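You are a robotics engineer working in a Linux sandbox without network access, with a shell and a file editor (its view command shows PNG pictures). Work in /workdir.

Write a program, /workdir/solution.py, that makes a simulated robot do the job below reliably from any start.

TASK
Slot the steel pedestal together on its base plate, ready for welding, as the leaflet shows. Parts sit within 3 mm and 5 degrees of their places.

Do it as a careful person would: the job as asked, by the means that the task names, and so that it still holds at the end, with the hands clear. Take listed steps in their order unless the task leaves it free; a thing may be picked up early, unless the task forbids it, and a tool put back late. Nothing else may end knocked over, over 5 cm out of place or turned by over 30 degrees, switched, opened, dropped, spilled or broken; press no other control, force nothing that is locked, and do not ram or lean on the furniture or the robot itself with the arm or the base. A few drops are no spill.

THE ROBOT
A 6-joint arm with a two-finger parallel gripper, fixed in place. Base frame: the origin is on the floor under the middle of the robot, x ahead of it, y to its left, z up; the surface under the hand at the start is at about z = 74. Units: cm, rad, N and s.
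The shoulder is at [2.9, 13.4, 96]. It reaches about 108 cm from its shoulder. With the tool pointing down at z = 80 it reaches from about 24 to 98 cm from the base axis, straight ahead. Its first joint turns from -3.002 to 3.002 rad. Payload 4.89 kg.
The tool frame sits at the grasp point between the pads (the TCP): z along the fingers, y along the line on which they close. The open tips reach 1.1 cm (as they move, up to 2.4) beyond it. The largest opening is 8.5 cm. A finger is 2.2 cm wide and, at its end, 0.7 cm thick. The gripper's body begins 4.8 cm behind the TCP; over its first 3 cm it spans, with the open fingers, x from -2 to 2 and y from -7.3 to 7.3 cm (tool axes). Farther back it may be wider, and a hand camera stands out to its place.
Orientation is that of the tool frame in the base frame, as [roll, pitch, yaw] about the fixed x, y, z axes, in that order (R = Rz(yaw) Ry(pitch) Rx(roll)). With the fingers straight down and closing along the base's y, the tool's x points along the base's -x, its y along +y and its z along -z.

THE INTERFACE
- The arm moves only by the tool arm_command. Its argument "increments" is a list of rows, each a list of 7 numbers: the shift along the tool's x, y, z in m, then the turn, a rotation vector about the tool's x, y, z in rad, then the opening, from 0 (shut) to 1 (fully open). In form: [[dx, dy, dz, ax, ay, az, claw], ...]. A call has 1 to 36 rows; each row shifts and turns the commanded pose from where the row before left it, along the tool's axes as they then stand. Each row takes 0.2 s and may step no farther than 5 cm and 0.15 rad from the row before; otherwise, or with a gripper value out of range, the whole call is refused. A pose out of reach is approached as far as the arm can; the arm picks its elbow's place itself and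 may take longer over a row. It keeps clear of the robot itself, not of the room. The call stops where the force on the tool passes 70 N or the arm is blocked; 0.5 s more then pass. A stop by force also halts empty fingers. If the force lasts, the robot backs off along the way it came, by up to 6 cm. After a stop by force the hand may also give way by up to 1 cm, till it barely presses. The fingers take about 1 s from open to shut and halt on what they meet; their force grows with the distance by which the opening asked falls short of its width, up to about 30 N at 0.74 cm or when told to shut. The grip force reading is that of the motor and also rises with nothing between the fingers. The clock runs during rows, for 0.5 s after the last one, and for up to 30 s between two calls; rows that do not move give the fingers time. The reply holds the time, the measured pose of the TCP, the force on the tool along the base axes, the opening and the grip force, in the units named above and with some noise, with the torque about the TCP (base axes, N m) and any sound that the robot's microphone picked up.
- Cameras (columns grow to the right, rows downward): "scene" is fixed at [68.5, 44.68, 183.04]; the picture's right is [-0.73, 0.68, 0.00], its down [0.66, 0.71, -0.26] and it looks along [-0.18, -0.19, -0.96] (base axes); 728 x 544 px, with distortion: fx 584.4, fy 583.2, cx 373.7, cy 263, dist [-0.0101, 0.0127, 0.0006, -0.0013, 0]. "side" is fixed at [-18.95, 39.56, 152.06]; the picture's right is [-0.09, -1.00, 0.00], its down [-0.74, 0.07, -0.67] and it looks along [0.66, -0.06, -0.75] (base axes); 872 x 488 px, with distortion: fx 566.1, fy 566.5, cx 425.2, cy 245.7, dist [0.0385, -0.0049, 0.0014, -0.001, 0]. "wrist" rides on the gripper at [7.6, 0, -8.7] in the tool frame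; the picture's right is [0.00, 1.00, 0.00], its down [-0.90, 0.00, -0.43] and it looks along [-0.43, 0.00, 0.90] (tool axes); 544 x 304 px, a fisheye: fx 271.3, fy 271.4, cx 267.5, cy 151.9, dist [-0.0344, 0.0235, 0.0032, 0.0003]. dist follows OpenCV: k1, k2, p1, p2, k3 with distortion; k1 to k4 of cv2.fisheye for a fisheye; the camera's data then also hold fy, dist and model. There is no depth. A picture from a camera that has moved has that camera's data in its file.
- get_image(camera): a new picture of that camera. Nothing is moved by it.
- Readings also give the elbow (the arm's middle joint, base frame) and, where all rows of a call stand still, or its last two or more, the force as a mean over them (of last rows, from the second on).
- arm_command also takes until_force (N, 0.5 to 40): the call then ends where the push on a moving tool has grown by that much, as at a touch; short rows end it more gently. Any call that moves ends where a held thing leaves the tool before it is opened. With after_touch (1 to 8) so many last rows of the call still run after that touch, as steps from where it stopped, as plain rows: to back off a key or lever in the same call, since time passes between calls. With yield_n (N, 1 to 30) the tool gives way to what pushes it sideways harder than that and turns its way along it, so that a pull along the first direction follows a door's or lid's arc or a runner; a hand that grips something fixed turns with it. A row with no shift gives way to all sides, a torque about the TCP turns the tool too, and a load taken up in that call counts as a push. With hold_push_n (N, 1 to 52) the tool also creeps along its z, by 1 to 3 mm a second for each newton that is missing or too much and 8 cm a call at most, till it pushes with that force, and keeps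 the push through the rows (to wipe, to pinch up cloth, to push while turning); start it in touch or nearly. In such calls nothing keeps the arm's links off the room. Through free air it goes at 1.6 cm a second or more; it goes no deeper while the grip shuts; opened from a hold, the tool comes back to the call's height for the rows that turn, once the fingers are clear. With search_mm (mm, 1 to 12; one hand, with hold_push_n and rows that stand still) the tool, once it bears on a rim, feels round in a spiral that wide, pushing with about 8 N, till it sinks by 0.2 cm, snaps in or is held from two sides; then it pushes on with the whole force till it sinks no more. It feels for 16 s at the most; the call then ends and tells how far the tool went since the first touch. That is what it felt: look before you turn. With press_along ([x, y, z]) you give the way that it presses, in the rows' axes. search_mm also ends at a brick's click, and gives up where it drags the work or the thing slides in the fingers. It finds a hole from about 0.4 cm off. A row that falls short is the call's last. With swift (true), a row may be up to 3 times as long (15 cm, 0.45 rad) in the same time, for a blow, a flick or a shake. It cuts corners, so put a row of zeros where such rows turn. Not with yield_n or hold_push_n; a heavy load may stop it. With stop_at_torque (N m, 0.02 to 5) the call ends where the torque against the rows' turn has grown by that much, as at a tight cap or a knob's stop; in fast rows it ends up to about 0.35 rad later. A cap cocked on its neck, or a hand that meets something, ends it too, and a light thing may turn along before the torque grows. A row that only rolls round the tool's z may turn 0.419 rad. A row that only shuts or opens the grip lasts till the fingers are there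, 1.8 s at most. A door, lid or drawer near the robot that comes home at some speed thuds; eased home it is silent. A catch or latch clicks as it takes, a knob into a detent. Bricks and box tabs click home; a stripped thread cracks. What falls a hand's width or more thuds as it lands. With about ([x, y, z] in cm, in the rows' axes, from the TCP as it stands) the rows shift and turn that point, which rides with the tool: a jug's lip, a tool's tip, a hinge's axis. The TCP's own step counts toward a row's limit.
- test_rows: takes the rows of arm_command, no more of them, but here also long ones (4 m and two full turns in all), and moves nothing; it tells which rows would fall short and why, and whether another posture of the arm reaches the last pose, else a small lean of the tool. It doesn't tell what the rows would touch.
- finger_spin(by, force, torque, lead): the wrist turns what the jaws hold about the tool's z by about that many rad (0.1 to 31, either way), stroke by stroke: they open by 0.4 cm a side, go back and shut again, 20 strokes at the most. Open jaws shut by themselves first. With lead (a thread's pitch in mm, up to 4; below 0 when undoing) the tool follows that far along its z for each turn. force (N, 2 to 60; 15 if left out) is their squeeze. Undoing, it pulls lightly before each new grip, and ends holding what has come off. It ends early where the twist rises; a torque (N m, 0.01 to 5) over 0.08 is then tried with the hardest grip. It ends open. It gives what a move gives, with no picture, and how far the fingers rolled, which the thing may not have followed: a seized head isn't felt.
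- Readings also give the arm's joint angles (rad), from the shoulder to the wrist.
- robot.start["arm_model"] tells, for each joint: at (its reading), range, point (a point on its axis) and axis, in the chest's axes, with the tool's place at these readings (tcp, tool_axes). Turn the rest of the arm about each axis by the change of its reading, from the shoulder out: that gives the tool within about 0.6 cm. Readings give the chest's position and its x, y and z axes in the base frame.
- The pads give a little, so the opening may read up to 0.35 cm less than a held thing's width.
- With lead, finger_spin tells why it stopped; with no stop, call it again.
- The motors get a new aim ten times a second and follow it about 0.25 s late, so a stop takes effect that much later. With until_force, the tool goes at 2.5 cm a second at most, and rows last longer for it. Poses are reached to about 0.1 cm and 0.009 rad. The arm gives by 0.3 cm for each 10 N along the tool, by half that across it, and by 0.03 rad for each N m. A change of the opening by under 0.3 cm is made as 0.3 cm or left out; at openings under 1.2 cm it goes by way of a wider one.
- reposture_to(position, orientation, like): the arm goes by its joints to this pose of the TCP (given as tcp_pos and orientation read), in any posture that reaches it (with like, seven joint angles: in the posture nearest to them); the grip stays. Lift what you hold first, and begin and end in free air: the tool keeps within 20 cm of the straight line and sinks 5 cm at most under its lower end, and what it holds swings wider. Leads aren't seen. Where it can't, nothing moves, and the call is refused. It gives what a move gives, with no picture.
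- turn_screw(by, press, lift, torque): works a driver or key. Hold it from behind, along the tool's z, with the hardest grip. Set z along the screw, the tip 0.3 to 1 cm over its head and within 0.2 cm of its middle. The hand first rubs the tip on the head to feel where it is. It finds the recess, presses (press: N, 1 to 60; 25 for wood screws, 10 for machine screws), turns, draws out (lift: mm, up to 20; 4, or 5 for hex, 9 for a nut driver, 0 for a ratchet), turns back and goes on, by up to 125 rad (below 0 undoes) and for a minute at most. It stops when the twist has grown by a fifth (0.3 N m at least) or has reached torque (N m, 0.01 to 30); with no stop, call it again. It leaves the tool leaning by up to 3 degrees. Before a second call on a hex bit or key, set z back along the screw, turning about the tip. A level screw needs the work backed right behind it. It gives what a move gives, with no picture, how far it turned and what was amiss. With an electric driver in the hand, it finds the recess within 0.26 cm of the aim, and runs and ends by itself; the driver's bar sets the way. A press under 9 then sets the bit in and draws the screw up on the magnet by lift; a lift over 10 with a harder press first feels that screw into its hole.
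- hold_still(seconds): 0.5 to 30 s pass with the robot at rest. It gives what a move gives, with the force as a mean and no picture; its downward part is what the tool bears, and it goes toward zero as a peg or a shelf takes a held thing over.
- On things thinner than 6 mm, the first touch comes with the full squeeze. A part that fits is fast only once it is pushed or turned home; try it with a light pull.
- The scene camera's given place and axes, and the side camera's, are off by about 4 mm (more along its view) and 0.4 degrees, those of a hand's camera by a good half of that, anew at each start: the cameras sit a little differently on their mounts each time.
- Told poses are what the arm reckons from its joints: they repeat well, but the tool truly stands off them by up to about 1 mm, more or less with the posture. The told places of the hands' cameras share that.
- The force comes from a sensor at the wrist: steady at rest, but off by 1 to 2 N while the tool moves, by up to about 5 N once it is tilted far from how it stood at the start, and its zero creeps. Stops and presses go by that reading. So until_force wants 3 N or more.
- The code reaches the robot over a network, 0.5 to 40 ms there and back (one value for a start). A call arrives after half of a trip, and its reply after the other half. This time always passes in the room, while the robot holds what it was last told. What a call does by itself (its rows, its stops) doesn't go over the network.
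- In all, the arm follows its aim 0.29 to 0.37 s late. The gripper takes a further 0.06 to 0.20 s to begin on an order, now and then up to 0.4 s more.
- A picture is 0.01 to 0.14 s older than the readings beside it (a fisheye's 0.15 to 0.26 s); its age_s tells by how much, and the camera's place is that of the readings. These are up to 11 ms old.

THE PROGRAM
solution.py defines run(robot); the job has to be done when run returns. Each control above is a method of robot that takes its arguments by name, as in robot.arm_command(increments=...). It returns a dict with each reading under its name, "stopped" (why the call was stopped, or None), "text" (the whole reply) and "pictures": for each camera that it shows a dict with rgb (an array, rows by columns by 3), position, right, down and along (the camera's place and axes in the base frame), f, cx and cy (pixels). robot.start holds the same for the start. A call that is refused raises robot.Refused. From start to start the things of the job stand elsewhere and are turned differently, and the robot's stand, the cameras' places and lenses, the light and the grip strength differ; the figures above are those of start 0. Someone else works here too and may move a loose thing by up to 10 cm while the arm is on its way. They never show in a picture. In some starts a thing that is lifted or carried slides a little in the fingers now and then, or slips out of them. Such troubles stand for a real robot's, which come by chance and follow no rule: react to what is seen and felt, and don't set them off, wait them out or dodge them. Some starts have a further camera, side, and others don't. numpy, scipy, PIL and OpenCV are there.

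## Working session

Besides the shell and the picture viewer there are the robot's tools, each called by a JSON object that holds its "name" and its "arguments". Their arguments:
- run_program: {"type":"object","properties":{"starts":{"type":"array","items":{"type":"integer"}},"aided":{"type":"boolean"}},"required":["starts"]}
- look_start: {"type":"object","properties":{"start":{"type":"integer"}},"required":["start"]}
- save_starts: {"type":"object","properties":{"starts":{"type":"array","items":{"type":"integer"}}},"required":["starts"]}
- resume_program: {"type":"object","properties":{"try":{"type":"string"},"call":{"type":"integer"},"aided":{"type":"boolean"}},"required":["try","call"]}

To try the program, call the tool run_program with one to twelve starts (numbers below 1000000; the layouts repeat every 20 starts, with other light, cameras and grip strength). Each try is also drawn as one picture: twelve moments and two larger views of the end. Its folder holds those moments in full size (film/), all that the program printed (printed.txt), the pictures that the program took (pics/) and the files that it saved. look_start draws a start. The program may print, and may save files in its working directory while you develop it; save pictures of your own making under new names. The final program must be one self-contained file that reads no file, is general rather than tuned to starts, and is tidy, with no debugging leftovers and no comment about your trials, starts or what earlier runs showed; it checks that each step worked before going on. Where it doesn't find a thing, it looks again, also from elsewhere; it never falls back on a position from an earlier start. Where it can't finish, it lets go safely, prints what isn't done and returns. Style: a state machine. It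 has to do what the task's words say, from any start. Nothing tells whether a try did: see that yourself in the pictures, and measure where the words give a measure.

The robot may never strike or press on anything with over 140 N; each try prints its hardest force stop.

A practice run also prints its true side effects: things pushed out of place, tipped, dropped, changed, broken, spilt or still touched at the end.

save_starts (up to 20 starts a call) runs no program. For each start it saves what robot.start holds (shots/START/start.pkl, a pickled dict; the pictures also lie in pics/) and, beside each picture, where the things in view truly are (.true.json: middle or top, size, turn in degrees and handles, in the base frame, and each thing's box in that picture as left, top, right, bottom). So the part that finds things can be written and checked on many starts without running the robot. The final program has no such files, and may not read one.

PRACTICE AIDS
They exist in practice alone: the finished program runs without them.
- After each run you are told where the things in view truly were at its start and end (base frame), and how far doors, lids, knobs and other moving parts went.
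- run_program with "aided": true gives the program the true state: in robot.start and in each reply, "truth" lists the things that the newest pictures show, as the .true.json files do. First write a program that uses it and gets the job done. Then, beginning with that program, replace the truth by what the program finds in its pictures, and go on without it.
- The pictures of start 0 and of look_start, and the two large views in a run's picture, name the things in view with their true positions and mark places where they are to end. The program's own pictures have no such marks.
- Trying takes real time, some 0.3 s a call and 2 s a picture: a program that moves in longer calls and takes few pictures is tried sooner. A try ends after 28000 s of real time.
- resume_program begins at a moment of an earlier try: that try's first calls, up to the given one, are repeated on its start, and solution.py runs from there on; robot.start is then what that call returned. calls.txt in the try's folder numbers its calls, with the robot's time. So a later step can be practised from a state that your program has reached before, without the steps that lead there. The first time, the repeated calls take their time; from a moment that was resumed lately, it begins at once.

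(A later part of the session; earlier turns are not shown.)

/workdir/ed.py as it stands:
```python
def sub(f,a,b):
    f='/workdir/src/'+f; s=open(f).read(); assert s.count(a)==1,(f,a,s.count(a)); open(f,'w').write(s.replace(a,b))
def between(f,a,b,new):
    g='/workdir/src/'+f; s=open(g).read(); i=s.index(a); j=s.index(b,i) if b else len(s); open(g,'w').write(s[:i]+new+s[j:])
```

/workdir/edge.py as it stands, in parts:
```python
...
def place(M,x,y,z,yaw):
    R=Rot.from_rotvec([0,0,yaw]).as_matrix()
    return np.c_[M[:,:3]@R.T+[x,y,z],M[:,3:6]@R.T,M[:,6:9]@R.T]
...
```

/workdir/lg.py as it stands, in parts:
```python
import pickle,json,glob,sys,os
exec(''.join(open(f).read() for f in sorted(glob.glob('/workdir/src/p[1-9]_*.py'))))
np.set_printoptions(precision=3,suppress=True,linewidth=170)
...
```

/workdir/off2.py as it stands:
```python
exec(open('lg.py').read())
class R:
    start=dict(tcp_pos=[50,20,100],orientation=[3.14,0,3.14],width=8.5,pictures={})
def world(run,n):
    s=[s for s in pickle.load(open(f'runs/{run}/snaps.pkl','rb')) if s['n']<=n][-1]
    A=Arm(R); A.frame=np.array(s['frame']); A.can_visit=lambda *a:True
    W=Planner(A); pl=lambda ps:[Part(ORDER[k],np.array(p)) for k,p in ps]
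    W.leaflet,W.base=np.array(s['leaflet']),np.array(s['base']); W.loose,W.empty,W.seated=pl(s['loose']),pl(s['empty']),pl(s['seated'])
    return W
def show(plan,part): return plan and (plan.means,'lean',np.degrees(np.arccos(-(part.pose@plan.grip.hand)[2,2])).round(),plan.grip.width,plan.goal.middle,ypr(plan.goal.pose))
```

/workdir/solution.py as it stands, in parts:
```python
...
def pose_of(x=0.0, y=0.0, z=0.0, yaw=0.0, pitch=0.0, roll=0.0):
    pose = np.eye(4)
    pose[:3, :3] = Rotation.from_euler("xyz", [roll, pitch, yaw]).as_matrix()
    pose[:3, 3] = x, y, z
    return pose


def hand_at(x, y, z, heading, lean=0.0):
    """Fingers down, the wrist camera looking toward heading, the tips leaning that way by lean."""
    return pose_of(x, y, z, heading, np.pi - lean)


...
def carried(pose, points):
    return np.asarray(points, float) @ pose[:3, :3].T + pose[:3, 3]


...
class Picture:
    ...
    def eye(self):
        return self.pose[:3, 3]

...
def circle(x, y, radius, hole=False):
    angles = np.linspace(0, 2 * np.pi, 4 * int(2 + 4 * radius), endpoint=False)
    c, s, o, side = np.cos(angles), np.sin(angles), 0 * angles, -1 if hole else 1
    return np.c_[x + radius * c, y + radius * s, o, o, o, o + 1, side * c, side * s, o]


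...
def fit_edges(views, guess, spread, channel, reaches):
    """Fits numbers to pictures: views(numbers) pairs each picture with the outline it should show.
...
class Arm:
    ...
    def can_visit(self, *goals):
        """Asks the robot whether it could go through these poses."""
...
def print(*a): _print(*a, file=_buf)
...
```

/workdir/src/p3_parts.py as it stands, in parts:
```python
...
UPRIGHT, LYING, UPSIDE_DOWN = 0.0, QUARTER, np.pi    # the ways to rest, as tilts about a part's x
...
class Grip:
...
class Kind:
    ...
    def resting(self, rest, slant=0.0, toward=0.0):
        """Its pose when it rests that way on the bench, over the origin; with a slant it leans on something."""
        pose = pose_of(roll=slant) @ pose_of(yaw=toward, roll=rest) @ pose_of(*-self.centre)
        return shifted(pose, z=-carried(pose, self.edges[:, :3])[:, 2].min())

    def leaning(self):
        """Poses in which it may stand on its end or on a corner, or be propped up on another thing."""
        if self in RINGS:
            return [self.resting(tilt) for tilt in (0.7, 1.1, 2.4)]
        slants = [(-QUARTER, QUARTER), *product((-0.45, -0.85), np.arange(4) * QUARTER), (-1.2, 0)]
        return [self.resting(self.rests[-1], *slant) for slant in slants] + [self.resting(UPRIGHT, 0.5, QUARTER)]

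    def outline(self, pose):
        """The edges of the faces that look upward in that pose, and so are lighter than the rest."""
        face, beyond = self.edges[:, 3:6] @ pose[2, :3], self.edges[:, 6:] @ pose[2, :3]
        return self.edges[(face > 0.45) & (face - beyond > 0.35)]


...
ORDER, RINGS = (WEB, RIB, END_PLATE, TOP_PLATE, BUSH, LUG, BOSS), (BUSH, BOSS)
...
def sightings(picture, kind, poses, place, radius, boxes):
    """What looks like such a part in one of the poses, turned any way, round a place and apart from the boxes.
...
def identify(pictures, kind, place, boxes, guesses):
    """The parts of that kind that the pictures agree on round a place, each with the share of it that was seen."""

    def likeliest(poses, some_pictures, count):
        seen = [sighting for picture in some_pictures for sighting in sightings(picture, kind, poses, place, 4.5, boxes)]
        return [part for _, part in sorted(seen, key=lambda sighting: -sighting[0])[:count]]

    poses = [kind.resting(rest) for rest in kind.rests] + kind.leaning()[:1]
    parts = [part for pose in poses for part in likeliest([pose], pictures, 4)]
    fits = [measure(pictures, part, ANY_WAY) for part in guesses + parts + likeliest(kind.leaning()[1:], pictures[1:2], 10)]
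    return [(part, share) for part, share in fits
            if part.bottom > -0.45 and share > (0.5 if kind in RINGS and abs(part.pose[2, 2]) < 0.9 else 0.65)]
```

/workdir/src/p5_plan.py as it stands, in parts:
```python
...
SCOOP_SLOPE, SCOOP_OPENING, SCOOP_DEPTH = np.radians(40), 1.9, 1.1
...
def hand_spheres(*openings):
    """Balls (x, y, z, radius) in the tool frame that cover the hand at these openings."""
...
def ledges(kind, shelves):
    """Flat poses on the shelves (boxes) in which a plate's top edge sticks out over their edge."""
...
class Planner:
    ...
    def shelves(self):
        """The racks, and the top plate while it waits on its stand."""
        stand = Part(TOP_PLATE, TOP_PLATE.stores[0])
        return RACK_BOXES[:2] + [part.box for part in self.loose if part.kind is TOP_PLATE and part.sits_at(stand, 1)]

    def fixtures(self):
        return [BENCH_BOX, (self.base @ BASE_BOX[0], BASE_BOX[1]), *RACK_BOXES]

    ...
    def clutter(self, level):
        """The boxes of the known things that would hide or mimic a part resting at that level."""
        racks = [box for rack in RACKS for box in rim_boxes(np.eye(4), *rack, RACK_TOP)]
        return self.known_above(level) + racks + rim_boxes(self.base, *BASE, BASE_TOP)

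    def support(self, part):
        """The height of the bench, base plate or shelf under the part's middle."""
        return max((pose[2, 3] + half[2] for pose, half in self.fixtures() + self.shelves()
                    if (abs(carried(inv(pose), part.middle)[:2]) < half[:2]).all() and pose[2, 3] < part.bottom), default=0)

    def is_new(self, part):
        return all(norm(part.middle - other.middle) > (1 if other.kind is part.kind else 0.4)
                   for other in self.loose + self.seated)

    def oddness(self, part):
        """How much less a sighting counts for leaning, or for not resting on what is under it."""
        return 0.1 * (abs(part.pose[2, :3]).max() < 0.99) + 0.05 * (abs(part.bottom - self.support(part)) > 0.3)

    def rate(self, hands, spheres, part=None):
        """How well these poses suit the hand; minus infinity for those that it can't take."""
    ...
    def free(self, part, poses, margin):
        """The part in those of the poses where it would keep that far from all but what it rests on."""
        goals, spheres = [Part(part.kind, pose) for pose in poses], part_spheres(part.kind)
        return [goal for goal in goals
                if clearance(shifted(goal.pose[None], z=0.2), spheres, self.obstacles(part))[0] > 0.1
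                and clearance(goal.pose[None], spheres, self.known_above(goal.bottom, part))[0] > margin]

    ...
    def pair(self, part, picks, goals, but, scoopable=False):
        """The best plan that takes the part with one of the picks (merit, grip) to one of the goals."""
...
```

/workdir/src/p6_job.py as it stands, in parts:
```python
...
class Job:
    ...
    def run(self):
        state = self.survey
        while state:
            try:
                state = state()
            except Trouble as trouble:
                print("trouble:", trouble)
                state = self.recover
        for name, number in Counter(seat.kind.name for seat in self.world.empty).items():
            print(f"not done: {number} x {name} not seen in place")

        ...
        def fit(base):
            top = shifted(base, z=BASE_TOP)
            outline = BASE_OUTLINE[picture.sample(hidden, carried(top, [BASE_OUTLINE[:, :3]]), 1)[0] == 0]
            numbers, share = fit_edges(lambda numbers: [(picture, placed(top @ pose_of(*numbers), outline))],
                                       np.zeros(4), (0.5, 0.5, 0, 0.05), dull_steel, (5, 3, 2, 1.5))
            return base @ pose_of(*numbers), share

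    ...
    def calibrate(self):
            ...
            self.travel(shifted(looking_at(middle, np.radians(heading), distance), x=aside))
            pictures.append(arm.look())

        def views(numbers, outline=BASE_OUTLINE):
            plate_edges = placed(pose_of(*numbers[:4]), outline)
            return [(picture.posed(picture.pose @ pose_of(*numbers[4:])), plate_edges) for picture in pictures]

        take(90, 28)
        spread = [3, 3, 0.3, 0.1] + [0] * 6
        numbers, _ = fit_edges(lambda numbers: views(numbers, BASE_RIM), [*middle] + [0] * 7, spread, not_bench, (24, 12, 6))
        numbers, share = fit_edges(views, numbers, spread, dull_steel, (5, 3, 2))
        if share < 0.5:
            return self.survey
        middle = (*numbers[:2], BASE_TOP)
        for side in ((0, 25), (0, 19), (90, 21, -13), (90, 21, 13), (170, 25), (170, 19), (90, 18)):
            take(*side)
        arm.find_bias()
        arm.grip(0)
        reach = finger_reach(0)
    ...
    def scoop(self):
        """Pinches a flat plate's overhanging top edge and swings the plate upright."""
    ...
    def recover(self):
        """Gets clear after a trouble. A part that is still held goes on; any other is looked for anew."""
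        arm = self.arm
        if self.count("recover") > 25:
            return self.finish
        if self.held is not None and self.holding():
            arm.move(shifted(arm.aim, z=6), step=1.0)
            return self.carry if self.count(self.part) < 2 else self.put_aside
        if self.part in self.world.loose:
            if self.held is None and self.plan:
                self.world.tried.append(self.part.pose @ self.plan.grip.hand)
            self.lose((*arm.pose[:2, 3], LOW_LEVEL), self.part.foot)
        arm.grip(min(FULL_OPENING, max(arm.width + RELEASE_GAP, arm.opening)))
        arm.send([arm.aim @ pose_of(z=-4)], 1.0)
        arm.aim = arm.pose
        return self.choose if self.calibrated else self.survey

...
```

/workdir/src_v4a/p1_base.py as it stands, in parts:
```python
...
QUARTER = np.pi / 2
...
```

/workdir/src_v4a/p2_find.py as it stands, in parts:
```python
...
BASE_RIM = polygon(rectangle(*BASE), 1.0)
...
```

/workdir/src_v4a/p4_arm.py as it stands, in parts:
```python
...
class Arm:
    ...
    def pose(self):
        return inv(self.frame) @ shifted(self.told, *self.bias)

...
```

```bash
cd /workdir; cat > e1.py <<'E'
from ed import *
between('p3_parts.py', '    def leaning(self):', '    def outline(self', '''    def standing(self):
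        """Poses in which it may stand on its end or on a corner."""
        if self in RINGS:
            return [self.resting(0.7)]
        return [self.resting(self.rests[-1], -QUARTER, QUARTER), self.resting(UPRIGHT, 0.5, QUARTER)]

    def leaning(self):
        """Poses in which it may be propped up on another thing."""
        if self in RINGS:
            return [self.resting(1.1), self.resting(2.4)]
        slants = [*product((-0.45, -0.85), np.arange(4) * QUARTER), (-1.2, 0)]
        return [self.resting(self.rests[-1], *slant) for slant in slants]

''')
sub('p3_parts.py', "kind.leaning()[:1]", "kind.standing()")
sub('p3_parts.py', "kind.leaning()[1:]", "kind.leaning()")
sub('p5_plan.py', '''        return 0.1 * (abs(part.pose[2, :3]).max() < 0.99) + 0.05 * (abs(part.bottom - self.support(part)) > 0.3)
''', '''        upward, gap = abs(part.pose[2, :3]), abs(part.bottom - self.support(part))
        return 0.1 * (0.15 < upward[1] < 0.99) + 0.03 * (upward.max() < 0.99) + 0.05 * (gap > 0.3)
''')
E
python3 e1.py; grep -n "leaning\|standing" src/*.py | cut -c1-150; timeout 570 python3 ev_find.py 028 027 026_start59 026_start57 025 024_start44 021 022 023
```

```text
src/p1_base.py:31:    """Fingers down, the wrist camera looking toward heading, the tips leaning that way by lean."""
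src/p2_find.py:75:    """The pose of the standing leaflet, from its light outline in the pictures, and a score."""
src/p3_parts.py:52:    def standing(self):
src/p3_parts.py:58:    def leaning(self):
src/p3_parts.py:243:    poses = [kind.resting(rest) for rest in kind.rests] + kind.standing()
src/p3_parts.py:245:    fits = [measure(pictures, part, ANY_WAY) for part in guesses + parts + likeliest(kind.leaning(), pictures[1:2], 10)]
src/p5_plan.py:134:        """How much less a sighting counts for leaning, or for not resting on what is under it."""
BAD 028_start59 278 end plate [-0.48 -0.18  0.1 ] 24 11 True
BAD 023_start36 454 lifting lug [0.03 0.36 0.21] 46 0 True
Counter({'ok': 71, 'BAD': 2})
```

```bash
cd /workdir; sed -i "s#'/workdir/src/p\[1-9\]_\*.py'#os.environ.get('SRC','/workdir/src')+'/p[1-9]_*.py'#" lg.py; SRC=/workdir/src_v4a timeout 570 python3 ev_find.py 023 028; python3 q19.py 028_start59:278 023_start36:454
```

```text
BAD 023_start36 454 lifting lug [0.03 0.36 0.21] 46 0 True
BAD 028_start59 278 end plate [-0.48 -0.18  0.1 ] 24 11 True
Counter({'BAD': 2, 'ok': 2})
028_start59 278 end plate [24.5 -0.5  1.4] true [23.499 -0.349  4.338] 180.0 24
    0.75 0.03 [24.03 -0.18  4.24] [174. -11.  -2.] 1.16
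    0.81 0.13 [24.18  0.8   4.4 ] [-6. 12. 21.] 1.47
    0.66 0.03 [23.55 -0.38  4.44] [-180.  -24.    0.] 1.33
    0.68 0.08 [23.78 -0.16  4.31] [166.  79. 172.] 0.91
023_start36 454 lifting lug [-2.5 -4.4  0.7] true [-2.507 -4.111  3.108] -91.0 46
    0.97 0.0 [-2.53 -4.47  2.89] [90. -0.  0.] 1.0
    0.81 0.0 [-2.53 -4.55  2.86] [89.  0. -0.] 0.96
    0.76 0.03 [-2.54 -4.29  2.94] [ 90. -27.   0.] 0.88
    0.69 0.03 [-2.54 -4.67  2.94] [-91. -29.  -0.] 0.9
```

View /workdir/v/a.png

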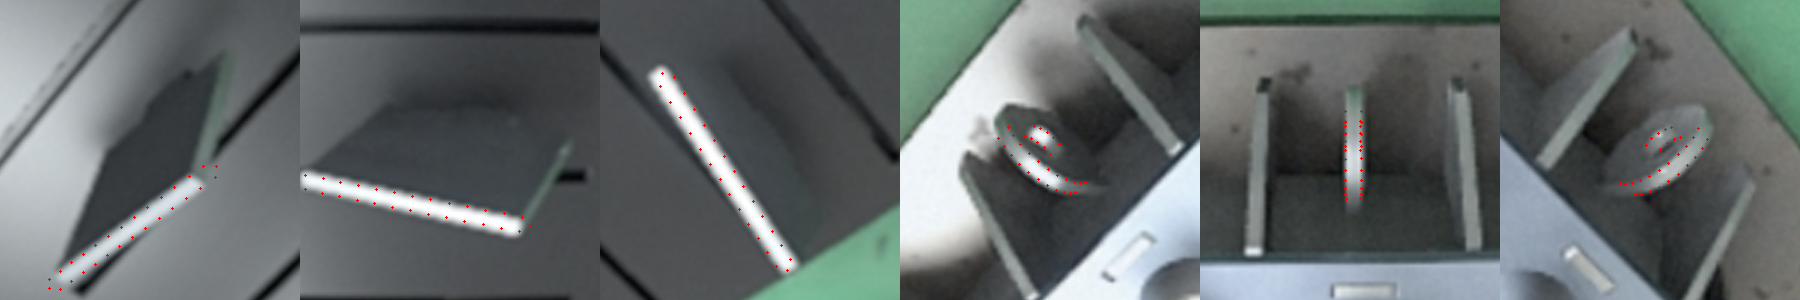

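```bash
cd /workdir; cat > e1.py <<'E'
from ed import *
sub('p6_job.py', '''            except Trouble as trouble:
                print("trouble:", trouble)
                state = self.recover
''', '''            except (Trouble, ValueError) as trouble:    # the latter comes from a fit without a solution
                print("trouble:", trouble)
                state = None if state == self.finish else self.recover
''')
sub('p6_job.py', "            if self.held is None and self.plan:\n", "            if self.held is None:\n")
E
python3 e1.py; ./build.sh final; python3 -m pyflakes solution.py 2>&1 | head; awk 'length>120' solution.py | wc -l; awk '{ if (length>m) m=length } END {print m}' solution.py
python3 - <<'E'
import ast,re
s=open('/workdir/solution.py').read(); t=ast.parse(s)
names=set()
for n in ast.walk(t):
    if isinstance(n,(ast.FunctionDef,ast.ClassDef)): names.add(n.name)
    if isinstance(n,ast.Name) and isinstance(n.ctx,ast.Store): names.add(n.id)
    if isinstance(n,ast.Attribute) and isinstance(n.ctx,ast.Store): names.add(n.attr)
    if isinstance(n,ast.arg): names.add(n.arg)
print('once:',[n for n in names if len(re.findall(r'\b'+n+r'\b',s))<2])
for f in ast.walk(t):
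    if isinstance(f,ast.FunctionDef):
        st={n.id for n in ast.walk(f) if isinstance(n,ast.Name) and isinstance(n.ctx,ast.Store)}|{a.arg for a in f.args.args}
        ld={n.id for n in ast.walk(f) if isinstance(n,ast.Name) and isinstance(n.ctx,ast.Load)}
        u=st-ld-{'_','self'}
        if u: print(f.name,u)
E
awk 'length>120 {print NR": "$0}' solution.py
```

```text
1616 solution.py
python3.13: No module named pyflakes
12
132
once: ['__post_init__']
306:     return [(middle @ pose_of(*side * axis * half), half * (1 - axis) + 0.15) for axis in np.eye(3)[:2] for side in (-1, 1)]
310: WALL_BOXES = [(pose_of(-112), np.array([50, 200, 200])), (pose_of(-62, -32), np.array([11, 12, 60]))]    # with the extinguisher
455:     across = [(x, -span / 2, 0, span) for x, span in spans] + [(0, edges[:, 2].mean(), QUARTER, length)] * bool(length < 7)
456:     grips += [Grip(pose_of(x, 0, z, roll=-QUARTER) @ hand_at(0, 0, -0.18, heading + flip), span, abs(x) / 5 + heading / 4, True)
474:     grips += [Grip(hand_at(0, 0, 0, 0, lean) @ pose_of(z=1.35 - abs(lean)), width, abs(lean)) for lean in (-0.3, 0.2, 0.4)]
493:                       + [slot(x, 0, 0.43, 1.64) for x in (-7, 7)] + [circle(x, 0, 0.87, hole=True) for x in (-2.75, 2.75)]),
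612:         seen = [sighting for picture in some_pictures for sighting in sightings(picture, kind, poses, place, 4.5, boxes)]
908:                     if (abs(carried(inv(pose), part.middle)[:2]) < half[:2]).all() and pose[2, 3] < part.bottom), default=0)
942:             plan = self.scoop(part, seats) or self.pair(part, picks, self.free(part, ledges(kind, self.shelves()), 1.0), part, True)
1054:             if self.rate(hands, hand_spheres(SCOOP_OPENING), but or part).min() > -np.inf and self.arm.can_visit(*hands):
1232:             fits = [fit for fit in identify(pictures, kind, place, world.clutter(place[2]), seats) if world.is_new(fit[0])]
1368:         numbers, _ = fit_edges(lambda numbers: views(numbers, BASE_RIM), [*middle] + [0] * 7, spread, not_bench, (24, 12, 6))
```

```bash
cd /workdir; cat > e1.py <<'E'
from ed import *
sub('p2_find.py', '''    return [(middle @ pose_of(*side * axis * half), half * (1 - axis) + 0.15) for axis in np.eye(3)[:2] for side in (-1, 1)]''',
'''    return [(middle @ pose_of(*side * axis * half), half * (1 - axis) + 0.15)
            for axis in np.eye(3)[:2] for side in (-1, 1)]''')
sub('p2_find.py', '''WALL_BOXES = [(pose_of(-112), np.array([50, 200, 200])), (pose_of(-62, -32), np.array([11, 12, 60]))]    # with the extinguisher''',
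'''WALL_BOXES = [(pose_of(-112), np.array([50, 200, 200])),
              (pose_of(-62, -32), np.array([11, 12, 60]))]    # the wall and the extinguisher on it''')
sub('p3_parts.py', '''    across = [(x, -span / 2, 0, span) for x, span in spans] + [(0, edges[:, 2].mean(), QUARTER, length)] * bool(length < 7)
    grips += [Grip(pose_of(x, 0, z, roll=-QUARTER) @ hand_at(0, 0, -0.18, heading + flip), span, abs(x) / 5 + heading / 4, True)
''', '''    across = [(x, -span / 2, 0, span) for x, span in spans]
    if length < 7:
        across.append((0, edges[:, 2].mean(), QUARTER, length))
    grips += [Grip(pose_of(x, 0, z, roll=-QUARTER) @ hand_at(0, 0, -0.18, heading + flip), span,
                   abs(x) / 5 + heading / 4, shallow=True)
''')
sub('p3_parts.py', '''width, abs(lean)) for lean in (-0.3, 0.2, 0.4)]''', '''width, abs(lean))
              for lean in (-0.3, 0.2, 0.4)]''')
sub('p3_parts.py', '''for x in (-7, 7)] + [circle(x, 0, 0.87''', '''for x in (-7, 7)]
                      + [circle(x, 0, 0.87''')
sub('p3_parts.py', '''        seen = [sighting for picture in some_pictures for sighting in sightings(picture, kind, poses, place, 4.5, boxes)]''',
'''        seen = [each for picture in some_pictures for each in sightings(picture, kind, poses, place, 4.5, boxes)]''')
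sub('p5_plan.py', '''        return max((pose[2, 3] + half[2] for pose, half in self.fixtures() + self.shelves()
                    if (abs(carried(inv(pose), part.middle)[:2]) < half[:2]).all() and pose[2, 3] < part.bottom), default=0)
''', '''        tops = [pose[2, 3] + half[2] for pose, half in self.fixtures() + self.shelves()
                if (abs(carried(inv(pose), part.middle)[:2]) < half[:2]).all() and pose[2, 3] < part.bottom]
        return max(tops, default=0)
''')
sub('p5_plan.py', '''            plan = self.scoop(part, seats) or self.pair(part, picks, self.free(part, ledges(kind, self.shelves()), 1.0), part, True)
''', '''            edges = self.free(part, ledges(kind, self.shelves()), margin=1.0)
            plan = self.scoop(part, seats) or self.pair(part, picks, edges, part, scoopable=True)
''')
sub('p5_plan.py', '''            if self.rate(hands, hand_spheres(SCOOP_OPENING), but or part).min() > -np.inf and self.arm.can_visit(*hands):
''', '''            merits = self.rate(hands, hand_spheres(SCOOP_OPENING), but or part)
            if merits.min() > -np.inf and self.arm.can_visit(*hands):
''')
sub('p6_job.py', '''            fits = [fit for fit in identify(pictures, kind, place, world.clutter(place[2]), seats) if world.is_new(fit[0])]
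''', '''            fits = identify(pictures, kind, place, world.clutter(place[2]), seats)
            fits = [(part, share) for part, share in fits if world.is_new(part)]
''')
sub('p6_job.py', '''        spread = [3, 3, 0.3, 0.1] + [0] * 6
        numbers, _ = fit_edges(lambda numbers: views(numbers, BASE_RIM), [*middle] + [0] * 7, spread, not_bench, (24, 12, 6))
''', '''        numbers, spread = [*middle] + [0] * 7, [3, 3, 0.3, 0.1] + [0] * 6
        numbers, _ = fit_edges(lambda numbers: views(numbers, BASE_RIM), numbers, spread, not_bench, (24, 12, 6))
''')
E
python3 e1.py; ./build.sh final; awk 'length>120 {print NR": "$0}' solution.py; ./build.sh dev x_pat.py; rm -rf src_v4b; cp -r src src_v4b
```

```text
1627 solution.py
1724 solution.py
```

{"name": "run_program", "arguments": {"starts": [65,66,67,68,69,70,71,72,73,74,75,76], "aided": true}}

```text
start 65: the program ran to its end; ended at 777 s after 445 calls; force stops 0; side effects: none; picture: runs/029_start65/film.png
truly, at the start (base frame, cm): long web middle [38.2, 60.8, 77.7], turned -45.0 degrees; long web middle [34.6, 57.3, 77.7], turned -45.0 degrees; cross rib middle [75.3, 23.7, 76.9], turned -45.0 degrees; cross rib middle [71.8, 20.2, 76.9], turned -45.0 degrees; cross rib middle [68.2, 16.6, 76.9], turned -45.0 degrees; end plate middle [26.2, 55.9, 77.4], turned -45.0 degrees; end plate middle [33.2, 48.8, 77.4], turned -45.0 degrees; slotted top plate middle [66.1, 7.4, 76.6], turned -45.0 degrees; wide bush middle [80.5, 27.2, 75.2], turned -40.0 degrees; wide bush middle [54.1, 8.4, 75.2], turned -90.0 degrees; lifting lug middle [22.3, 50.6, 76.8], turned -45.0 degrees; lifting lug middle [27.9, 44.9, 76.8], turned -45.0 degrees; corner boss middle [92.9, 15.3, 75.2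], turned -144.0 degrees; corner boss middle [62.8, 1.9, 75.2], turned 26.0 degrees; corner boss middle [88.7, 20.9, 75.2], turned -19.0 degrees; corner boss middle [78.9, -0.8, 75.2], turned -141.0 degrees
truly, at the end (base frame, cm): long web middle [51.6, 34.6, 77.3], turned -45.0 degrees; long web middle [54.4, 37.5, 77.3], turned -45.0 degrees; cross rib middle [49.1, 40.0, 77.5], turned 45.0 degrees; cross rib middle [53.0, 36.1, 77.5], turned 45.0 degrees; cross rib middle [56.9, 32.2, 77.5], turned 45.0 degrees; end plate middle [58.5, 30.5, 77.0], turned -135.0 degrees; end plate middle [47.5, 41.5, 77.0], turned -135.0 degrees; slotted top plate middle [53.1, 36.0, 80.2], turned -45.0 degrees; wide bush middle [51.1, 38.0, 80.8], turned -31.0 degrees; wide bush middle [55.0, 34.1, 80.8], turned -61.0 degrees; lifting lug middle [58.0, 31.1, 81.9], turned -135.0 degrees; lifting lug middle [48.1, 41.0, 81.9], turned -135.0 degrees; corner boss middle [64.0, 32.4, 75.3], turned -135.0 degrees; corner boss middle [49.5, 47.0, 75.3], turned 67.0 degrees; corner boss middle [42.1, 39.7, 75.3], turned 13.0 degrees; corner boss middle [56.7, 25.1, 75.3], turned -83.0 degrees
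END real 789 s; calls 445 pics 92 left []

start 66: the program ran to its end; ended at 796 s after 451 calls; force stops 0; side effects: none; picture: runs/029_start66/film.png
truly, at the start (base frame, cm): long web middle [31.1, 60.8, 77.7], turned -45.0 degrees; long web middle [27.6, 57.3, 77.7], turned -45.0 degrees; cross rib middle [68.2, 23.7, 76.9], turned -45.0 degrees; cross rib middle [64.7, 20.2, 76.9], turned -45.0 degrees; cross rib middle [61.2, 16.6, 76.9], turned -45.0 degrees; end plate middle [19.1, 55.9, 77.4], turned -45.0 degrees; end plate middle [26.2, 48.8, 77.4], turned -45.0 degrees; slotted top plate middle [59.0, 7.4, 76.6], turned -45.0 degrees; wide bush middle [80.5, 2.2, 75.2], turned 57.0 degrees; wide bush middle [70.5, 30.3, 75.2], turned -144.0 degrees; lifting lug middle [15.2, 50.6, 76.8], turned -45.0 degrees; lifting lug middle [20.9, 44.9, 76.8], turned -45.0 degrees; corner boss middle [77.2, 30.3, 75.2], turned -113.0 degrees; corner boss middle [81.6, 20.4, 75.2], turned 40.0 degrees; corner boss middle [55.4, 25.0, 75.2], turned -33.0 degrees; corner boss middle [82.0, -3.2, 75.2], turned 33.0 degrees
truly, at the end (base frame, cm): long web middle [44.5, 34.7, 77.3], turned -45.0 degrees; long web middle [47.4, 37.5, 77.3], turned -45.0 degrees; cross rib middle [42.1, 40.0, 77.5], turned 45.0 degrees; cross rib middle [46.0, 36.1, 77.5], turned 45.0 degrees; cross rib middle [49.9, 32.2, 77.5], turned 45.0 degrees; end plate middle [51.5, 30.6, 77.0], turned -135.0 degrees; end plate middle [40.5, 41.6, 77.0], turned -135.0 degrees; slotted top plate middle [46.0, 36.1, 80.2], turned -45.0 degrees; wide bush middle [47.9, 34.1, 80.8], turned 87.0 degrees; wide bush middle [44.0, 38.0, 80.8], turned -127.0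 degrees; lifting lug middle [50.9, 31.1, 81.9], turned -135.0 degrees; lifting lug middle [41.0, 41.1, 81.9], turned -135.0 degrees; corner boss middle [42.3, 47.0, 75.3], turned -82.0 degrees; corner boss middle [56.9, 32.5, 75.3], turned 50.0 degrees; corner boss middle [49.6, 25.1, 75.3], turned 35.0 degrees; corner boss middle [35.0, 39.7, 75.3], turned 82.0 degrees
END real 822 s; calls 451 pics 101 left []

start 67: the program ran to its end; ended at 1087 s after 570 calls; force stops 0; side effects: none; picture: runs/029_start67/film.png
truly, at the start (base frame, cm): long web middle [34.6, 57.3, 77.7], turned -45.0 degrees; long web middle [31.1, 53.7, 77.7], turned -45.0 degrees; cross rib middle [71.8, 20.2, 76.9], turned -45.0 degrees; cross rib middle [68.2, 16.6, 76.9], turned -45.0 degrees; cross rib middle [64.7, 13.1, 76.9], turned -45.0 degrees; end plate middle [22.6, 52.3, 77.4], turned -45.0 degrees; end plate middle [29.7, 45.3, 77.4], turned -45.0 degrees; slotted top plate middle [62.6, 3.9, 76.6], turned -45.0 degrees; wide bush middle [84.6, 5.2, 75.2], turned 136.0 degrees; wide bush middle [37.3, 24.3, 75.2], turned -55.0 degrees; lifting lug middle [18.7, 47.0, 76.8], turned -45.0 degrees; lifting lug middle [24.4, 41.4, 76.8], turned -45.0 degrees; corner boss middle [84.7, 22.1, 75.2], turned -147.0 degrees; corner boss middle [88.7, 0.0, 75.2], turned 146.0 degrees; corner boss middle [46.4, 11.8, 75.2], turned -7.0 degrees; corner boss middle [46.0, 20.3, 75.2], turned -55.0 degrees
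truly, at the end (base frame, cm): long web middle [48.1, 31.1, 77.3], turned -45.0 degrees; long web middle [50.9, 34.0, 77.3], turned -45.0 degrees; cross rib middle [49.5, 32.5, 77.5], turned 45.0 degrees; cross rib middle [53.4, 28.6, 77.5], turned 45.0 degrees; cross rib middle [45.6, 36.4, 77.5], turned 45.0 degrees; end plate middle [55.0, 27.0, 77.0], turned -135.0 degrees; end plate middle [44.0, 38.0, 77.0], turned -135.0 degrees; slotted top plate middle [49.5, 32.5, 80.2], turned -45.0 degrees; wide bush middle [51.5, 30.6, 80.8], turned 167.0 degrees; wide bush middle [47.6, 34.4, 80.8], turned -45.0 degrees; lifting lug middle [54.5, 27.6, 81.9], turned -135.0 degrees; lifting lug middle [44.6, 37.5, 81.9], turned -135.0 degrees; corner boss middle [53.1, 21.5, 75.3], turned -107.0 degrees; corner boss middle [38.6, 36.1, 75.3], turned -173.0 degrees; corner boss middle [45.9, 43.5, 75.3], turned 43.0 degrees; corner boss middle [60.5, 28.9, 75.3], turned -45.0 degrees
END real 1090 s; calls 570 pics 102 left []

start 68: the program ran to its end; ended at 781 s after 447 calls; force stops 0; side effects: none; picture: runs/029_start68/film.png
truly, at the start (base frame, cm): long web middle [27.6, 71.4, 77.7], turned -45.0 degrees; long web middle [24.0, 67.9, 77.7], turned -45.0 degrees; cross rib middle [64.7, 34.3, 76.9], turned -45.0 degrees; cross rib middle [61.2, 30.8, 76.9], turned -45.0 degrees; cross rib middle [57.6, 27.2, 76.9], turned -45.0 degrees; end plate middle [15.5, 66.5, 77.4], turned -45.0 degrees; end plate middle [22.6, 59.4, 77.4], turned -45.0 degrees; slotted top plate middle [55.5, 18.0, 76.6], turned -45.0 degrees; wide bush middle [84.9, 16.8, 75.2], turned 92.0 degrees; wide bush middle [68.7, 37.0, 75.2], turned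 -24.0 degrees; lifting lug middle [11.7, 61.2, 76.8], turned -45.0 degrees; lifting lug middle [17.3, 55.5, 76.8], turned -45.0 degrees; corner boss middle [63.6, 47.0, 75.2], turned 98.0 degrees; corner boss middle [42.6, 21.9, 75.2], turned 92.0 degrees; corner boss middle [67.0, 8.3, 75.2], turned -118.0 degrees; corner boss middle [77.8, 31.1, 75.2], turned -131.0 degrees
truly, at the end (base frame, cm): long web middle [41.0, 45.3, 77.3], turned -45.0 degrees; long web middle [43.8, 48.1, 77.3], turned -45.0 degrees; cross rib middle [38.6, 50.6, 77.5], turned 45.0 degrees; cross rib middle [42.4, 46.7, 77.5], turned 45.0 degrees; cross rib middle [46.3, 42.8, 77.5], turned 45.0 degrees; end plate middle [47.9, 41.2, 77.0], turned -135.0 degrees; end plate middle [36.9, 52.2, 77.0], turned -135.0 degrees; slotted top plate middle [42.4, 46.7, 80.2], turned -45.0 degrees; wide bush middle [44.4, 44.7, 80.8], turned 122.0 degrees; wide bush middle [40.5, 48.7, 80.8], turned -3.0 degrees; lifting lug middle [47.3, 41.7, 81.9], turned -135.0 degrees; lifting lug middle [37.4, 51.6, 81.9], turned -135.0 degrees; corner boss middle [31.5, 50.3, 75.3], turned 119.0 degrees; corner boss middle [46.0, 35.8, 75.3], turned 109.0 degrees; corner boss middle [53.4, 43.1, 75.3], turned -78.0 degrees; corner boss middle [38.8, 57.7, 75.3], turned -92.0 degrees
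END real 788 s; calls 447 pics 93 left []

start 69: the program ran to its end; ended at 795 s after 483 calls; force stops 0; side effects: none; picture: runs/029_start69/film.png
truly, at the start (base frame, cm): long web middle [41.7, 71.4, 77.7], turned -45.0 degrees; long web middle [38.2, 67.9, 77.7], turned -45.0 degrees; cross rib middle [78.8, 34.3, 76.9], turned -45.0 degrees; cross rib middle [75.3, 30.8, 76.9], turned -45.0 degrees; cross rib middle [71.8, 27.2, 76.9], turned -45.0 degrees; end plate middle [29.7, 66.5, 77.4], turned -45.0 degrees; end plate middle [36.8, 59.4, 77.4], turned -45.0 degrees; slotted top plate middle [69.6, 18.0, 76.6], turned -45.0 degrees; wide bush middle [80.8, 41.4, 75.2], turned -162.0 degrees; wide bush middle [91.3, 43.9, 75.2], turned -61.0 degrees; lifting lug middle [25.8, 61.2, 76.8], turned -45.0 degrees; lifting lug middle [31.5, 55.5, 76.8], turned -45.0 degrees; corner boss middle [87.9, 11.6, 75.2], turned -46.0 degrees; corner boss middle [65.4, 34.9, 75.2], turned 75.0 degrees; corner boss middle [46.0, 40.8, 75.2], turned -162.0 degrees; corner boss middle [65.6, 11.3, 75.2], turned -23.0 degrees
truly, at the end (base frame, cm): long web middle [55.1, 45.3, 77.3], turned -45.0 degrees; long web middle [57.9, 48.1, 77.3], turned -45.0 degrees; cross rib middle [52.7, 50.6, 77.5], turned 45.0 degrees; cross rib middle [56.6, 46.7, 77.5], turned 45.0 degrees; cross rib middle [60.4, 42.8, 77.5], turned 45.0 degrees; end plate middle [62.1, 41.2, 77.0], turned -135.0 degrees; end plate middle [51.1, 52.2, 77.0], turned -135.0 degrees; slotted top plate middle [56.6, 46.7, 80.2], turned -45.0 degrees; wide bush middle [54.7, 48.6, 80.8], turned -151.0 degrees; wide bush middle [58.6, 44.7, 80.8], turned -51.0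 degrees; lifting lug middle [61.5, 41.8, 81.9], turned -135.0 degrees; lifting lug middle [51.6, 51.6, 81.9], turned -135.0 degrees; corner boss middle [67.5, 43.0, 75.3], turned -24.0 degrees; corner boss middle [52.9, 57.6, 75.3], turned 135.0 degrees; corner boss middle [45.6, 50.3, 75.3], turned -162.0 degrees; corner boss middle [60.2, 35.7, 75.3], turned 19.0 degrees
END real 844 s; calls 483 pics 101 left []

start 70: the program ran to its end; ended at 716 s after 427 calls; force stops 0; side effects: none; picture: runs/029_start70/film.png
truly, at the start (base frame, cm): long web middle [20.5, 71.4, 77.7], turned -45.0 degrees; long web middle [17.0, 67.9, 77.7], turned -45.0 degrees; cross rib middle [57.6, 34.3, 76.9], turned -45.0 degrees; cross rib middle [54.1, 30.8, 76.9], turned -45.0 degrees; cross rib middle [50.6, 27.2, 76.9], turned -45.0 degrees; end plate middle [8.5, 66.5, 77.4], turned -45.0 degrees; end plate middle [15.5, 59.4, 77.4], turned -45.0 degrees; slotted top plate middle [48.4, 18.0, 76.6], turned -45.0 degrees; wide bush middle [57.4, 39.9, 75.2], turned 112.0 degrees; wide bush middle [63.4, 34.3, 75.2], turned -30.0 degrees; lifting lug middle [4.6, 61.2, 76.8], turned -45.0 degrees; lifting lug middle [10.2, 55.5, 76.8], turned -45.0 degrees; corner boss middle [73.8, 42.0, 75.2], turned 26.0 degrees; corner boss middle [70.4, 28.8, 75.2], turned 170.0 degrees; corner boss middle [60.4, 7.9, 75.2], turned -5.0 degrees; corner boss middle [45.1, 11.4, 75.2], turned 92.0 degrees
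truly, at the end (base frame, cm): long web middle [33.9, 45.3, 77.3], turned -45.0 degrees; long web middle [36.7, 48.1, 77.3], turned -45.0 degrees; cross rib middle [31.5, 50.6, 77.5], turned 45.0 degrees; cross rib middle [35.3, 46.7, 77.5], turned 45.0 degrees; cross rib middle [39.2, 42.8, 77.5], turned 45.0 degrees; end plate middle [40.8, 41.1, 77.0], turned -135.0 degrees; end plate middle [29.9, 52.1, 77.0], turned -135.0 degrees; slotted top plate middle [35.4, 46.7, 80.2], turned -45.0 degrees; wide bush middle [37.3, 44.7, 80.8], turned 122.0 degrees; wide bush middle [33.4, 48.7, 80.8], turned -8.0 degrees; lifting lug middle [40.3, 41.7, 81.9], turned -135.0 degrees; lifting lug middle [30.4, 51.6, 81.9], turned -135.0 degrees; corner boss middle [46.3, 43.0, 75.3], turned 41.0 degrees; corner boss middle [31.8, 57.7, 75.3], turned -156.0 degrees; corner boss middle [39.0, 35.7, 75.3], turned 42.0 degrees; corner boss middle [24.4, 50.2, 75.3], turned 110.0 degrees
END real 719 s; calls 427 pics 90 left []

start 71: the program ran to its end; ended at 901 s after 539 calls; force stops 0; side effects: none; picture: runs/029_start71/film.png
truly, at the start (base frame, cm): long web middle [34.6, 64.4, 77.7], turned -45.0 degrees; long web middle [31.1, 60.8, 77.7], turned -45.0 degrees; cross rib middle [71.8, 27.2, 76.9], turned -45.0 degrees; cross rib middle [68.2, 23.7, 76.9], turned -45.0 degrees; cross rib middle [64.7, 20.2, 76.9], turned -45.0 degrees; end plate middle [22.6, 59.4, 77.4], turned -45.0 degrees; end plate middle [29.7, 52.3, 77.4], turned -45.0 degrees; slotted top plate middle [62.6, 11.0, 76.6], turned -45.0 degrees; wide bush middle [51.1, 22.2, 75.2], turned -156.0 degrees; wide bush middle [58.9, 3.3, 75.2], turned -115.0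 degrees; lifting lug middle [18.7, 54.1, 76.8], turned -45.0 degrees; lifting lug middle [24.4, 48.4, 76.8], turned -45.0 degrees; corner boss middle [83.9, 8.0, 75.2], turned -53.0 degrees; corner boss middle [91.3, 16.5, 75.2], turned 132.0 degrees; corner boss middle [44.5, 28.6, 75.2], turned -124.0 degrees; corner boss middle [63.7, 31.6, 75.2], turned 110.0 degrees
truly, at the end (base frame, cm): long web middle [48.1, 38.2, 77.3], turned -45.0 degrees; long web middle [50.9, 41.0, 77.3], turned -45.0 degrees; cross rib middle [45.6, 43.5, 77.5], turned 45.0 degrees; cross rib middle [49.5, 39.6, 77.5], turned 45.0 degrees; cross rib middle [53.4, 35.8, 77.5], turned 45.0 degrees; end plate middle [55.0, 34.1, 77.0], turned -135.0 degrees; end plate middle [44.0, 45.1, 77.0], turned -135.0 degrees; slotted top plate middle [49.5, 39.6, 80.2], turned -45.0 degrees; wide bush middle [47.6, 41.6, 80.8], turned -135.0 degrees; wide bush middle [51.5, 37.6, 80.8], turned -75.0 degrees; lifting lug middle [54.5, 34.6, 81.9], turned -135.0 degrees; lifting lug middle [44.5, 44.5, 81.9], turned -135.0 degrees; corner boss middle [53.1, 28.6, 75.3], turned -3.0 degrees; corner boss middle [38.5, 43.2, 75.3], turned 169.0 degrees; corner boss middle [60.5, 36.0, 75.3], turned -121.0 degrees; corner boss middle [45.9, 50.6, 75.3], turned -161.0 degrees
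END real 925 s; calls 539 pics 112 left []

start 72: the program ran to its end; ended at 743 s after 434 calls; force stops 0; side effects: none; picture: runs/029_start72/film.png
truly, at the start (base frame, cm): long web middle [27.6, 64.3, 77.7], turned -45.0 degrees; long web middle [24.0, 60.8, 77.7], turned -45.0 degrees; cross rib middle [64.7, 27.2, 76.9], turned -45.0 degrees; cross rib middle [61.2, 23.7, 76.9], turned -45.0 degrees; cross rib middle [57.6, 20.2, 76.9], turned -45.0 degrees; end plate middle [15.6, 59.4, 77.4], turned -45.0 degrees; end plate middle [22.6, 52.3, 77.4], turned -45.0 degrees; slotted top plate middle [55.5, 11.0, 76.6], turned -45.0 degrees; wide bush middle [46.3, 9.8, 75.2], turned 89.0 degrees; wide bush middle [38.7, 26.7, 75.2], turned -48.0 degrees; lifting lug middle [11.7, 54.1, 76.8], turned -45.0 degrees; lifting lug middle [17.3, 48.4, 76.8], turned -45.0 degrees; corner boss middle [72.4, 30.6, 75.2], turned 7.0 degrees; corner boss middle [78.4, 26.6, 75.2], turned 49.0 degrees; corner boss middle [56.6, 41.6, 75.2], turned 156.0 degrees; corner boss middle [54.1, 1.6, 75.2], turned 30.0 degrees
truly, at the end (base frame, cm): long web middle [41.0, 38.2, 77.3], turned -45.0 degrees; long web middle [43.9, 41.0, 77.3], turned -45.0 degrees; cross rib middle [38.6, 43.5, 77.5], turned 45.0 degrees; cross rib middle [42.4, 39.6, 77.5], turned 45.0 degrees; cross rib middle [46.3, 35.7, 77.5], turned 45.0 degrees; end plate middle [47.9, 34.1, 77.0], turned -135.0 degrees; end plate middle [36.9, 45.1, 77.0], turned -135.0 degrees; slotted top plate middle [42.5, 39.6, 80.2], turned -45.0 degrees; wide bush middle [40.5, 41.5, 80.8], turned 129.0 degrees; wide bush middle [44.4, 37.6, 80.8], turned -40.0 degrees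; lifting lug middle [47.4, 34.6, 81.9], turned -135.0 degrees; lifting lug middle [37.5, 44.5, 81.9], turned -135.0 degrees; corner boss middle [38.9, 50.6, 75.3], turned 40.0 degrees; corner boss middle [31.5, 43.2, 75.3], turned 49.0 degrees; corner boss middle [53.4, 36.0, 75.3], turned 151.0 degrees; corner boss middle [46.1, 28.6, 75.3], turned 80.0 degrees
END real 744 s; calls 434 pics 93 left []

start 73: the program ran to its end; ended at 807 s after 468 calls; force stops 0; side effects: none; picture: runs/029_start73/film.png
truly, at the start (base frame, cm): long web middle [31.1, 60.8, 77.7], turned -45.0 degrees; long web middle [27.6, 57.3, 77.7], turned -45.0 degrees; cross rib middle [68.2, 23.7, 76.9], turned -45.0 degrees; cross rib middle [64.7, 20.2, 76.9], turned -45.0 degrees; cross rib middle [61.2, 16.6, 76.9], turned -45.0 degrees; end plate middle [19.1, 55.9, 77.4], turned -45.0 degrees; end plate middle [26.2, 48.8, 77.4], turned -45.0 degrees; slotted top plate middle [59.0, 7.4, 76.6], turned -45.0 degrees; wide bush middle [76.5, 3.4, 75.2], turned -115.0 degrees; wide bush middle [63.6, -5.8, 75.2], turned 50.0 degrees; lifting lug middle [15.2, 50.6, 76.8], turned -45.0 degrees; lifting lug middle [20.9, 44.9, 76.8], turned -45.0 degrees; corner boss middle [58.6, 37.8, 75.2], turned 174.0 degrees; corner boss middle [82.7, 33.3, 75.2], turned -7.0 degrees; corner boss middle [70.9, 29.8, 75.2], turned 46.0 degrees; corner boss middle [89.1, 17.1, 75.2], turned -11.0 degrees
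truly, at the end (base frame, cm): long web middle [44.6, 34.6, 77.3], turned -45.0 degrees; long web middle [47.4, 37.5, 77.3], turned -45.0 degrees; cross rib middle [42.1, 39.9, 77.5], turned 45.0 degrees; cross rib middle [46.0, 36.1, 77.5], turned 45.0 degrees; cross rib middle [49.9, 32.2, 77.5], turned 45.0 degrees; end plate middle [51.5, 30.6, 77.0], turned -135.0 degrees; end plate middle [40.5, 41.6, 77.0], turned -135.0 degrees; slotted top plate middle [46.0, 36.1, 80.2], turned -45.0 degrees; wide bush middle [44.0, 38.1, 80.8], turned -75.0 degrees; wide bush middle [48.0, 34.1, 80.8], turned 99.0 degrees; lifting lug middle [50.9, 31.1, 81.9], turned -135.0 degrees; lifting lug middle [41.1, 41.0, 81.9], turned -135.0 degrees; corner boss middle [56.9, 32.4, 75.3], turned 172.0 degrees; corner boss middle [35.0, 39.7, 75.3], turned 13.0 degrees; corner boss middle [49.6, 25.1, 75.3], turned 75.0 degrees; corner boss middle [42.4, 47.0, 75.3], turned 27.0 degrees
END real 820 s; calls 468 pics 99 left []

start 74: the program ran to its end; ended at 857 s after 508 calls; force stops 0; side effects: none; picture: runs/029_start74/film.png
truly, at the start (base frame, cm): long web middle [31.1, 75.0, 77.7], turned -45.0 degrees; long web middle [27.6, 71.4, 77.7], turned -45.0 degrees; cross rib middle [68.2, 37.8, 76.9], turned -45.0 degrees; cross rib middle [64.7, 34.3, 76.9], turned -45.0 degrees; cross rib middle [61.2, 30.8, 76.9], turned -45.0 degrees; end plate middle [19.1, 70.0, 77.4], turned -45.0 degrees; end plate middle [26.2, 62.9, 77.4], turned -45.0 degrees; slotted top plate middle [59.0, 21.6, 76.6], turned -45.0 degrees; wide bush middle [69.2, 8.6, 75.2], turned -105.0 degrees; wide bush middle [58.1, 39.9, 75.2], turned -17.0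 degrees; lifting lug middle [15.2, 64.7, 76.8], turned -45.0 degrees; lifting lug middle [20.8, 59.0, 76.8], turned -45.0 degrees; corner boss middle [71.5, 14.3, 75.2], turned 1.0 degrees; corner boss middle [63.7, 52.6, 75.2], turned 108.0 degrees; corner boss middle [84.3, 40.7, 75.2], turned -59.0 degrees; corner boss middle [88.7, 22.7, 75.2], turned 88.0 degrees
truly, at the end (base frame, cm): long web middle [44.5, 48.8, 77.3], turned -45.0 degrees; long web middle [47.4, 51.7, 77.3], turned -45.0 degrees; cross rib middle [42.1, 54.1, 77.5], turned 45.0 degrees; cross rib middle [45.9, 50.3, 77.5], turned 45.0 degrees; cross rib middle [49.9, 46.4, 77.5], turned 45.0 degrees; end plate middle [51.5, 44.7, 77.0], turned -135.0 degrees; end plate middle [40.4, 55.7, 77.0], turned -135.0 degrees; slotted top plate middle [45.9, 50.3, 80.2], turned -45.0 degrees; wide bush middle [47.9, 48.3, 80.8], turned -54.0 degrees; wide bush middle [44.0, 52.2, 80.8], turned 2.0 degrees; lifting lug middle [50.9, 45.3, 81.9], turned -135.0 degrees; lifting lug middle [41.0, 55.2, 81.9], turned -135.0 degrees; corner boss middle [35.0, 53.9, 75.3], turned 49.0 degrees; corner boss middle [42.3, 61.2, 75.3], turned 128.0 degrees; corner boss middle [57.0, 46.6, 75.3], turned -41.0 degrees; corner boss middle [49.6, 39.3, 75.3], turned 134.0 degrees
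END real 875 s; calls 508 pics 115 left []

start 75: the program ran to its end; ended at 764 s after 441 calls; force stops 0; side effects: none; picture: runs/029_start75/film.png
truly, at the start (base frame, cm): long web middle [20.5, 71.4, 77.7], turned -45.0 degrees; long web middle [17.0, 67.9, 77.7], turned -45.0 degrees; cross rib middle [57.6, 34.3, 76.9], turned -45.0 degrees; cross rib middle [54.1, 30.8, 76.9], turned -45.0 degrees; cross rib middle [50.6, 27.2, 76.9], turned -45.0 degrees; end plate middle [8.5, 66.5, 77.4], turned -45.0 degrees; end plate middle [15.6, 59.4, 77.4], turned -45.0 degrees; slotted top plate middle [48.4, 18.0, 76.6], turned -45.0 degrees; wide bush middle [53.5, 53.8, 75.2], turned -19.0 degrees; wide bush middle [79.5, 30.0, 75.2], turned 18.0 degrees; lifting lug middle [4.6, 61.2, 76.8], turned -45.0 degrees; lifting lug middle [10.3, 55.5, 76.8], turned -45.0 degrees; corner boss middle [49.0, 6.7, 75.2], turned -113.0 degrees; corner boss middle [69.3, 14.2, 75.2], turned 1.0 degrees; corner boss middle [35.5, 31.0, 75.2], turned -64.0 degrees; corner boss middle [74.4, 31.0, 75.2], turned -144.0 degrees
truly, at the end (base frame, cm): long web middle [33.9, 45.3, 77.3], turned -45.0 degrees; long web middle [36.8, 48.1, 77.3], turned -45.0 degrees; cross rib middle [31.5, 50.6, 77.5], turned 45.0 degrees; cross rib middle [35.4, 46.7, 77.5], turned 45.0 degrees; cross rib middle [39.3, 42.8, 77.5], turned 45.0 degrees; end plate middle [40.8, 41.2, 77.0], turned -135.0 degrees; end plate middle [29.9, 52.2, 77.0], turned -135.0 degrees; slotted top plate middle [35.3, 46.7, 80.2], turned -45.0 degrees; wide bush middle [33.4, 48.7, 80.8], turned -9.0 degrees; wide bush middle [37.3, 44.8, 80.8], turned 45.0 degrees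; lifting lug middle [40.3, 41.8, 81.9], turned -135.0 degrees; lifting lug middle [30.3, 51.6, 81.9], turned -135.0 degrees; corner boss middle [46.3, 43.1, 75.3], turned -75.0 degrees; corner boss middle [31.7, 57.7, 75.3], turned 53.0 degrees; corner boss middle [24.4, 50.2, 75.3], turned -52.0 degrees; corner boss middle [39.0, 35.7, 75.3], turned -117.0 degrees
END real 770 s; calls 441 pics 94 left []

start 76: the program ran to its end; ended at 781 s after 466 calls; force stops 0; side effects: none; picture: runs/029_start76/film.png
truly, at the start (base frame, cm): long web middle [24.0, 75.0, 77.7], turned -45.0 degrees; long web middle [20.5, 71.4, 77.7], turned -45.0 degrees; cross rib middle [61.2, 37.8, 76.9], turned -45.0 degrees; cross rib middle [57.6, 34.3, 76.9], turned -45.0 degrees; cross rib middle [54.1, 30.8, 76.9], turned -45.0 degrees; end plate middle [12.0, 70.0, 77.4], turned -45.0 degrees; end plate middle [19.1, 62.9, 77.4], turned -45.0 degrees; slotted top plate middle [52.0, 21.6, 76.6], turned -45.0 degrees; wide bush middle [48.7, 14.3, 75.2], turned -60.0 degrees; wide bush middle [79.8, 42.1, 75.2], turned 115.0 degrees; lifting lug middle [8.1, 64.7, 76.8], turned -45.0 degrees; lifting lug middle [13.8, 59.0, 76.8], turned -45.0 degrees; corner boss middle [73.2, 16.4, 75.2], turned 136.0 degrees; corner boss middle [74.2, 34.2, 75.2], turned -65.0 degrees; corner boss middle [55.7, 48.6, 75.2], turned 152.0 degrees; corner boss middle [70.6, 19.9, 75.2], turned 24.0 degrees
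truly, at the end (base frame, cm): long web middle [37.5, 48.8, 77.3], turned -45.0 degrees; long web middle [40.3, 51.6, 77.3], turned -45.0 degrees; cross rib middle [35.0, 54.1, 77.5], turned 45.0 degrees; cross rib middle [38.9, 50.2, 77.5], turned 45.0 degrees; cross rib middle [42.8, 46.3, 77.5], turned 45.0 degrees; end plate middle [44.4, 44.7, 77.0], turned -135.0 degrees; end plate middle [33.4, 55.7, 77.0], turned -135.0 degrees; slotted top plate middle [38.9, 50.2, 80.2], turned -45.0 degrees; wide bush middle [37.0, 52.2, 80.8], turned -21.0 degrees; wide bush middle [40.9, 48.3, 80.8], turned 135.0 degrees; lifting lug middle [43.9, 45.3, 81.9], turned -135.0 degrees; lifting lug middle [34.0, 55.2, 81.9], turned -135.0 degrees; corner boss middle [42.5, 39.3, 75.3], turned 177.0 degrees; corner boss middle [35.3, 61.2, 75.3], turned -22.0 degrees; corner boss middle [49.9, 46.6, 75.3], turned 154.0 degrees; corner boss middle [27.9, 53.8, 75.3], turned 74.0 degrees
END real 830 s; calls 466 pics 93 left []
```

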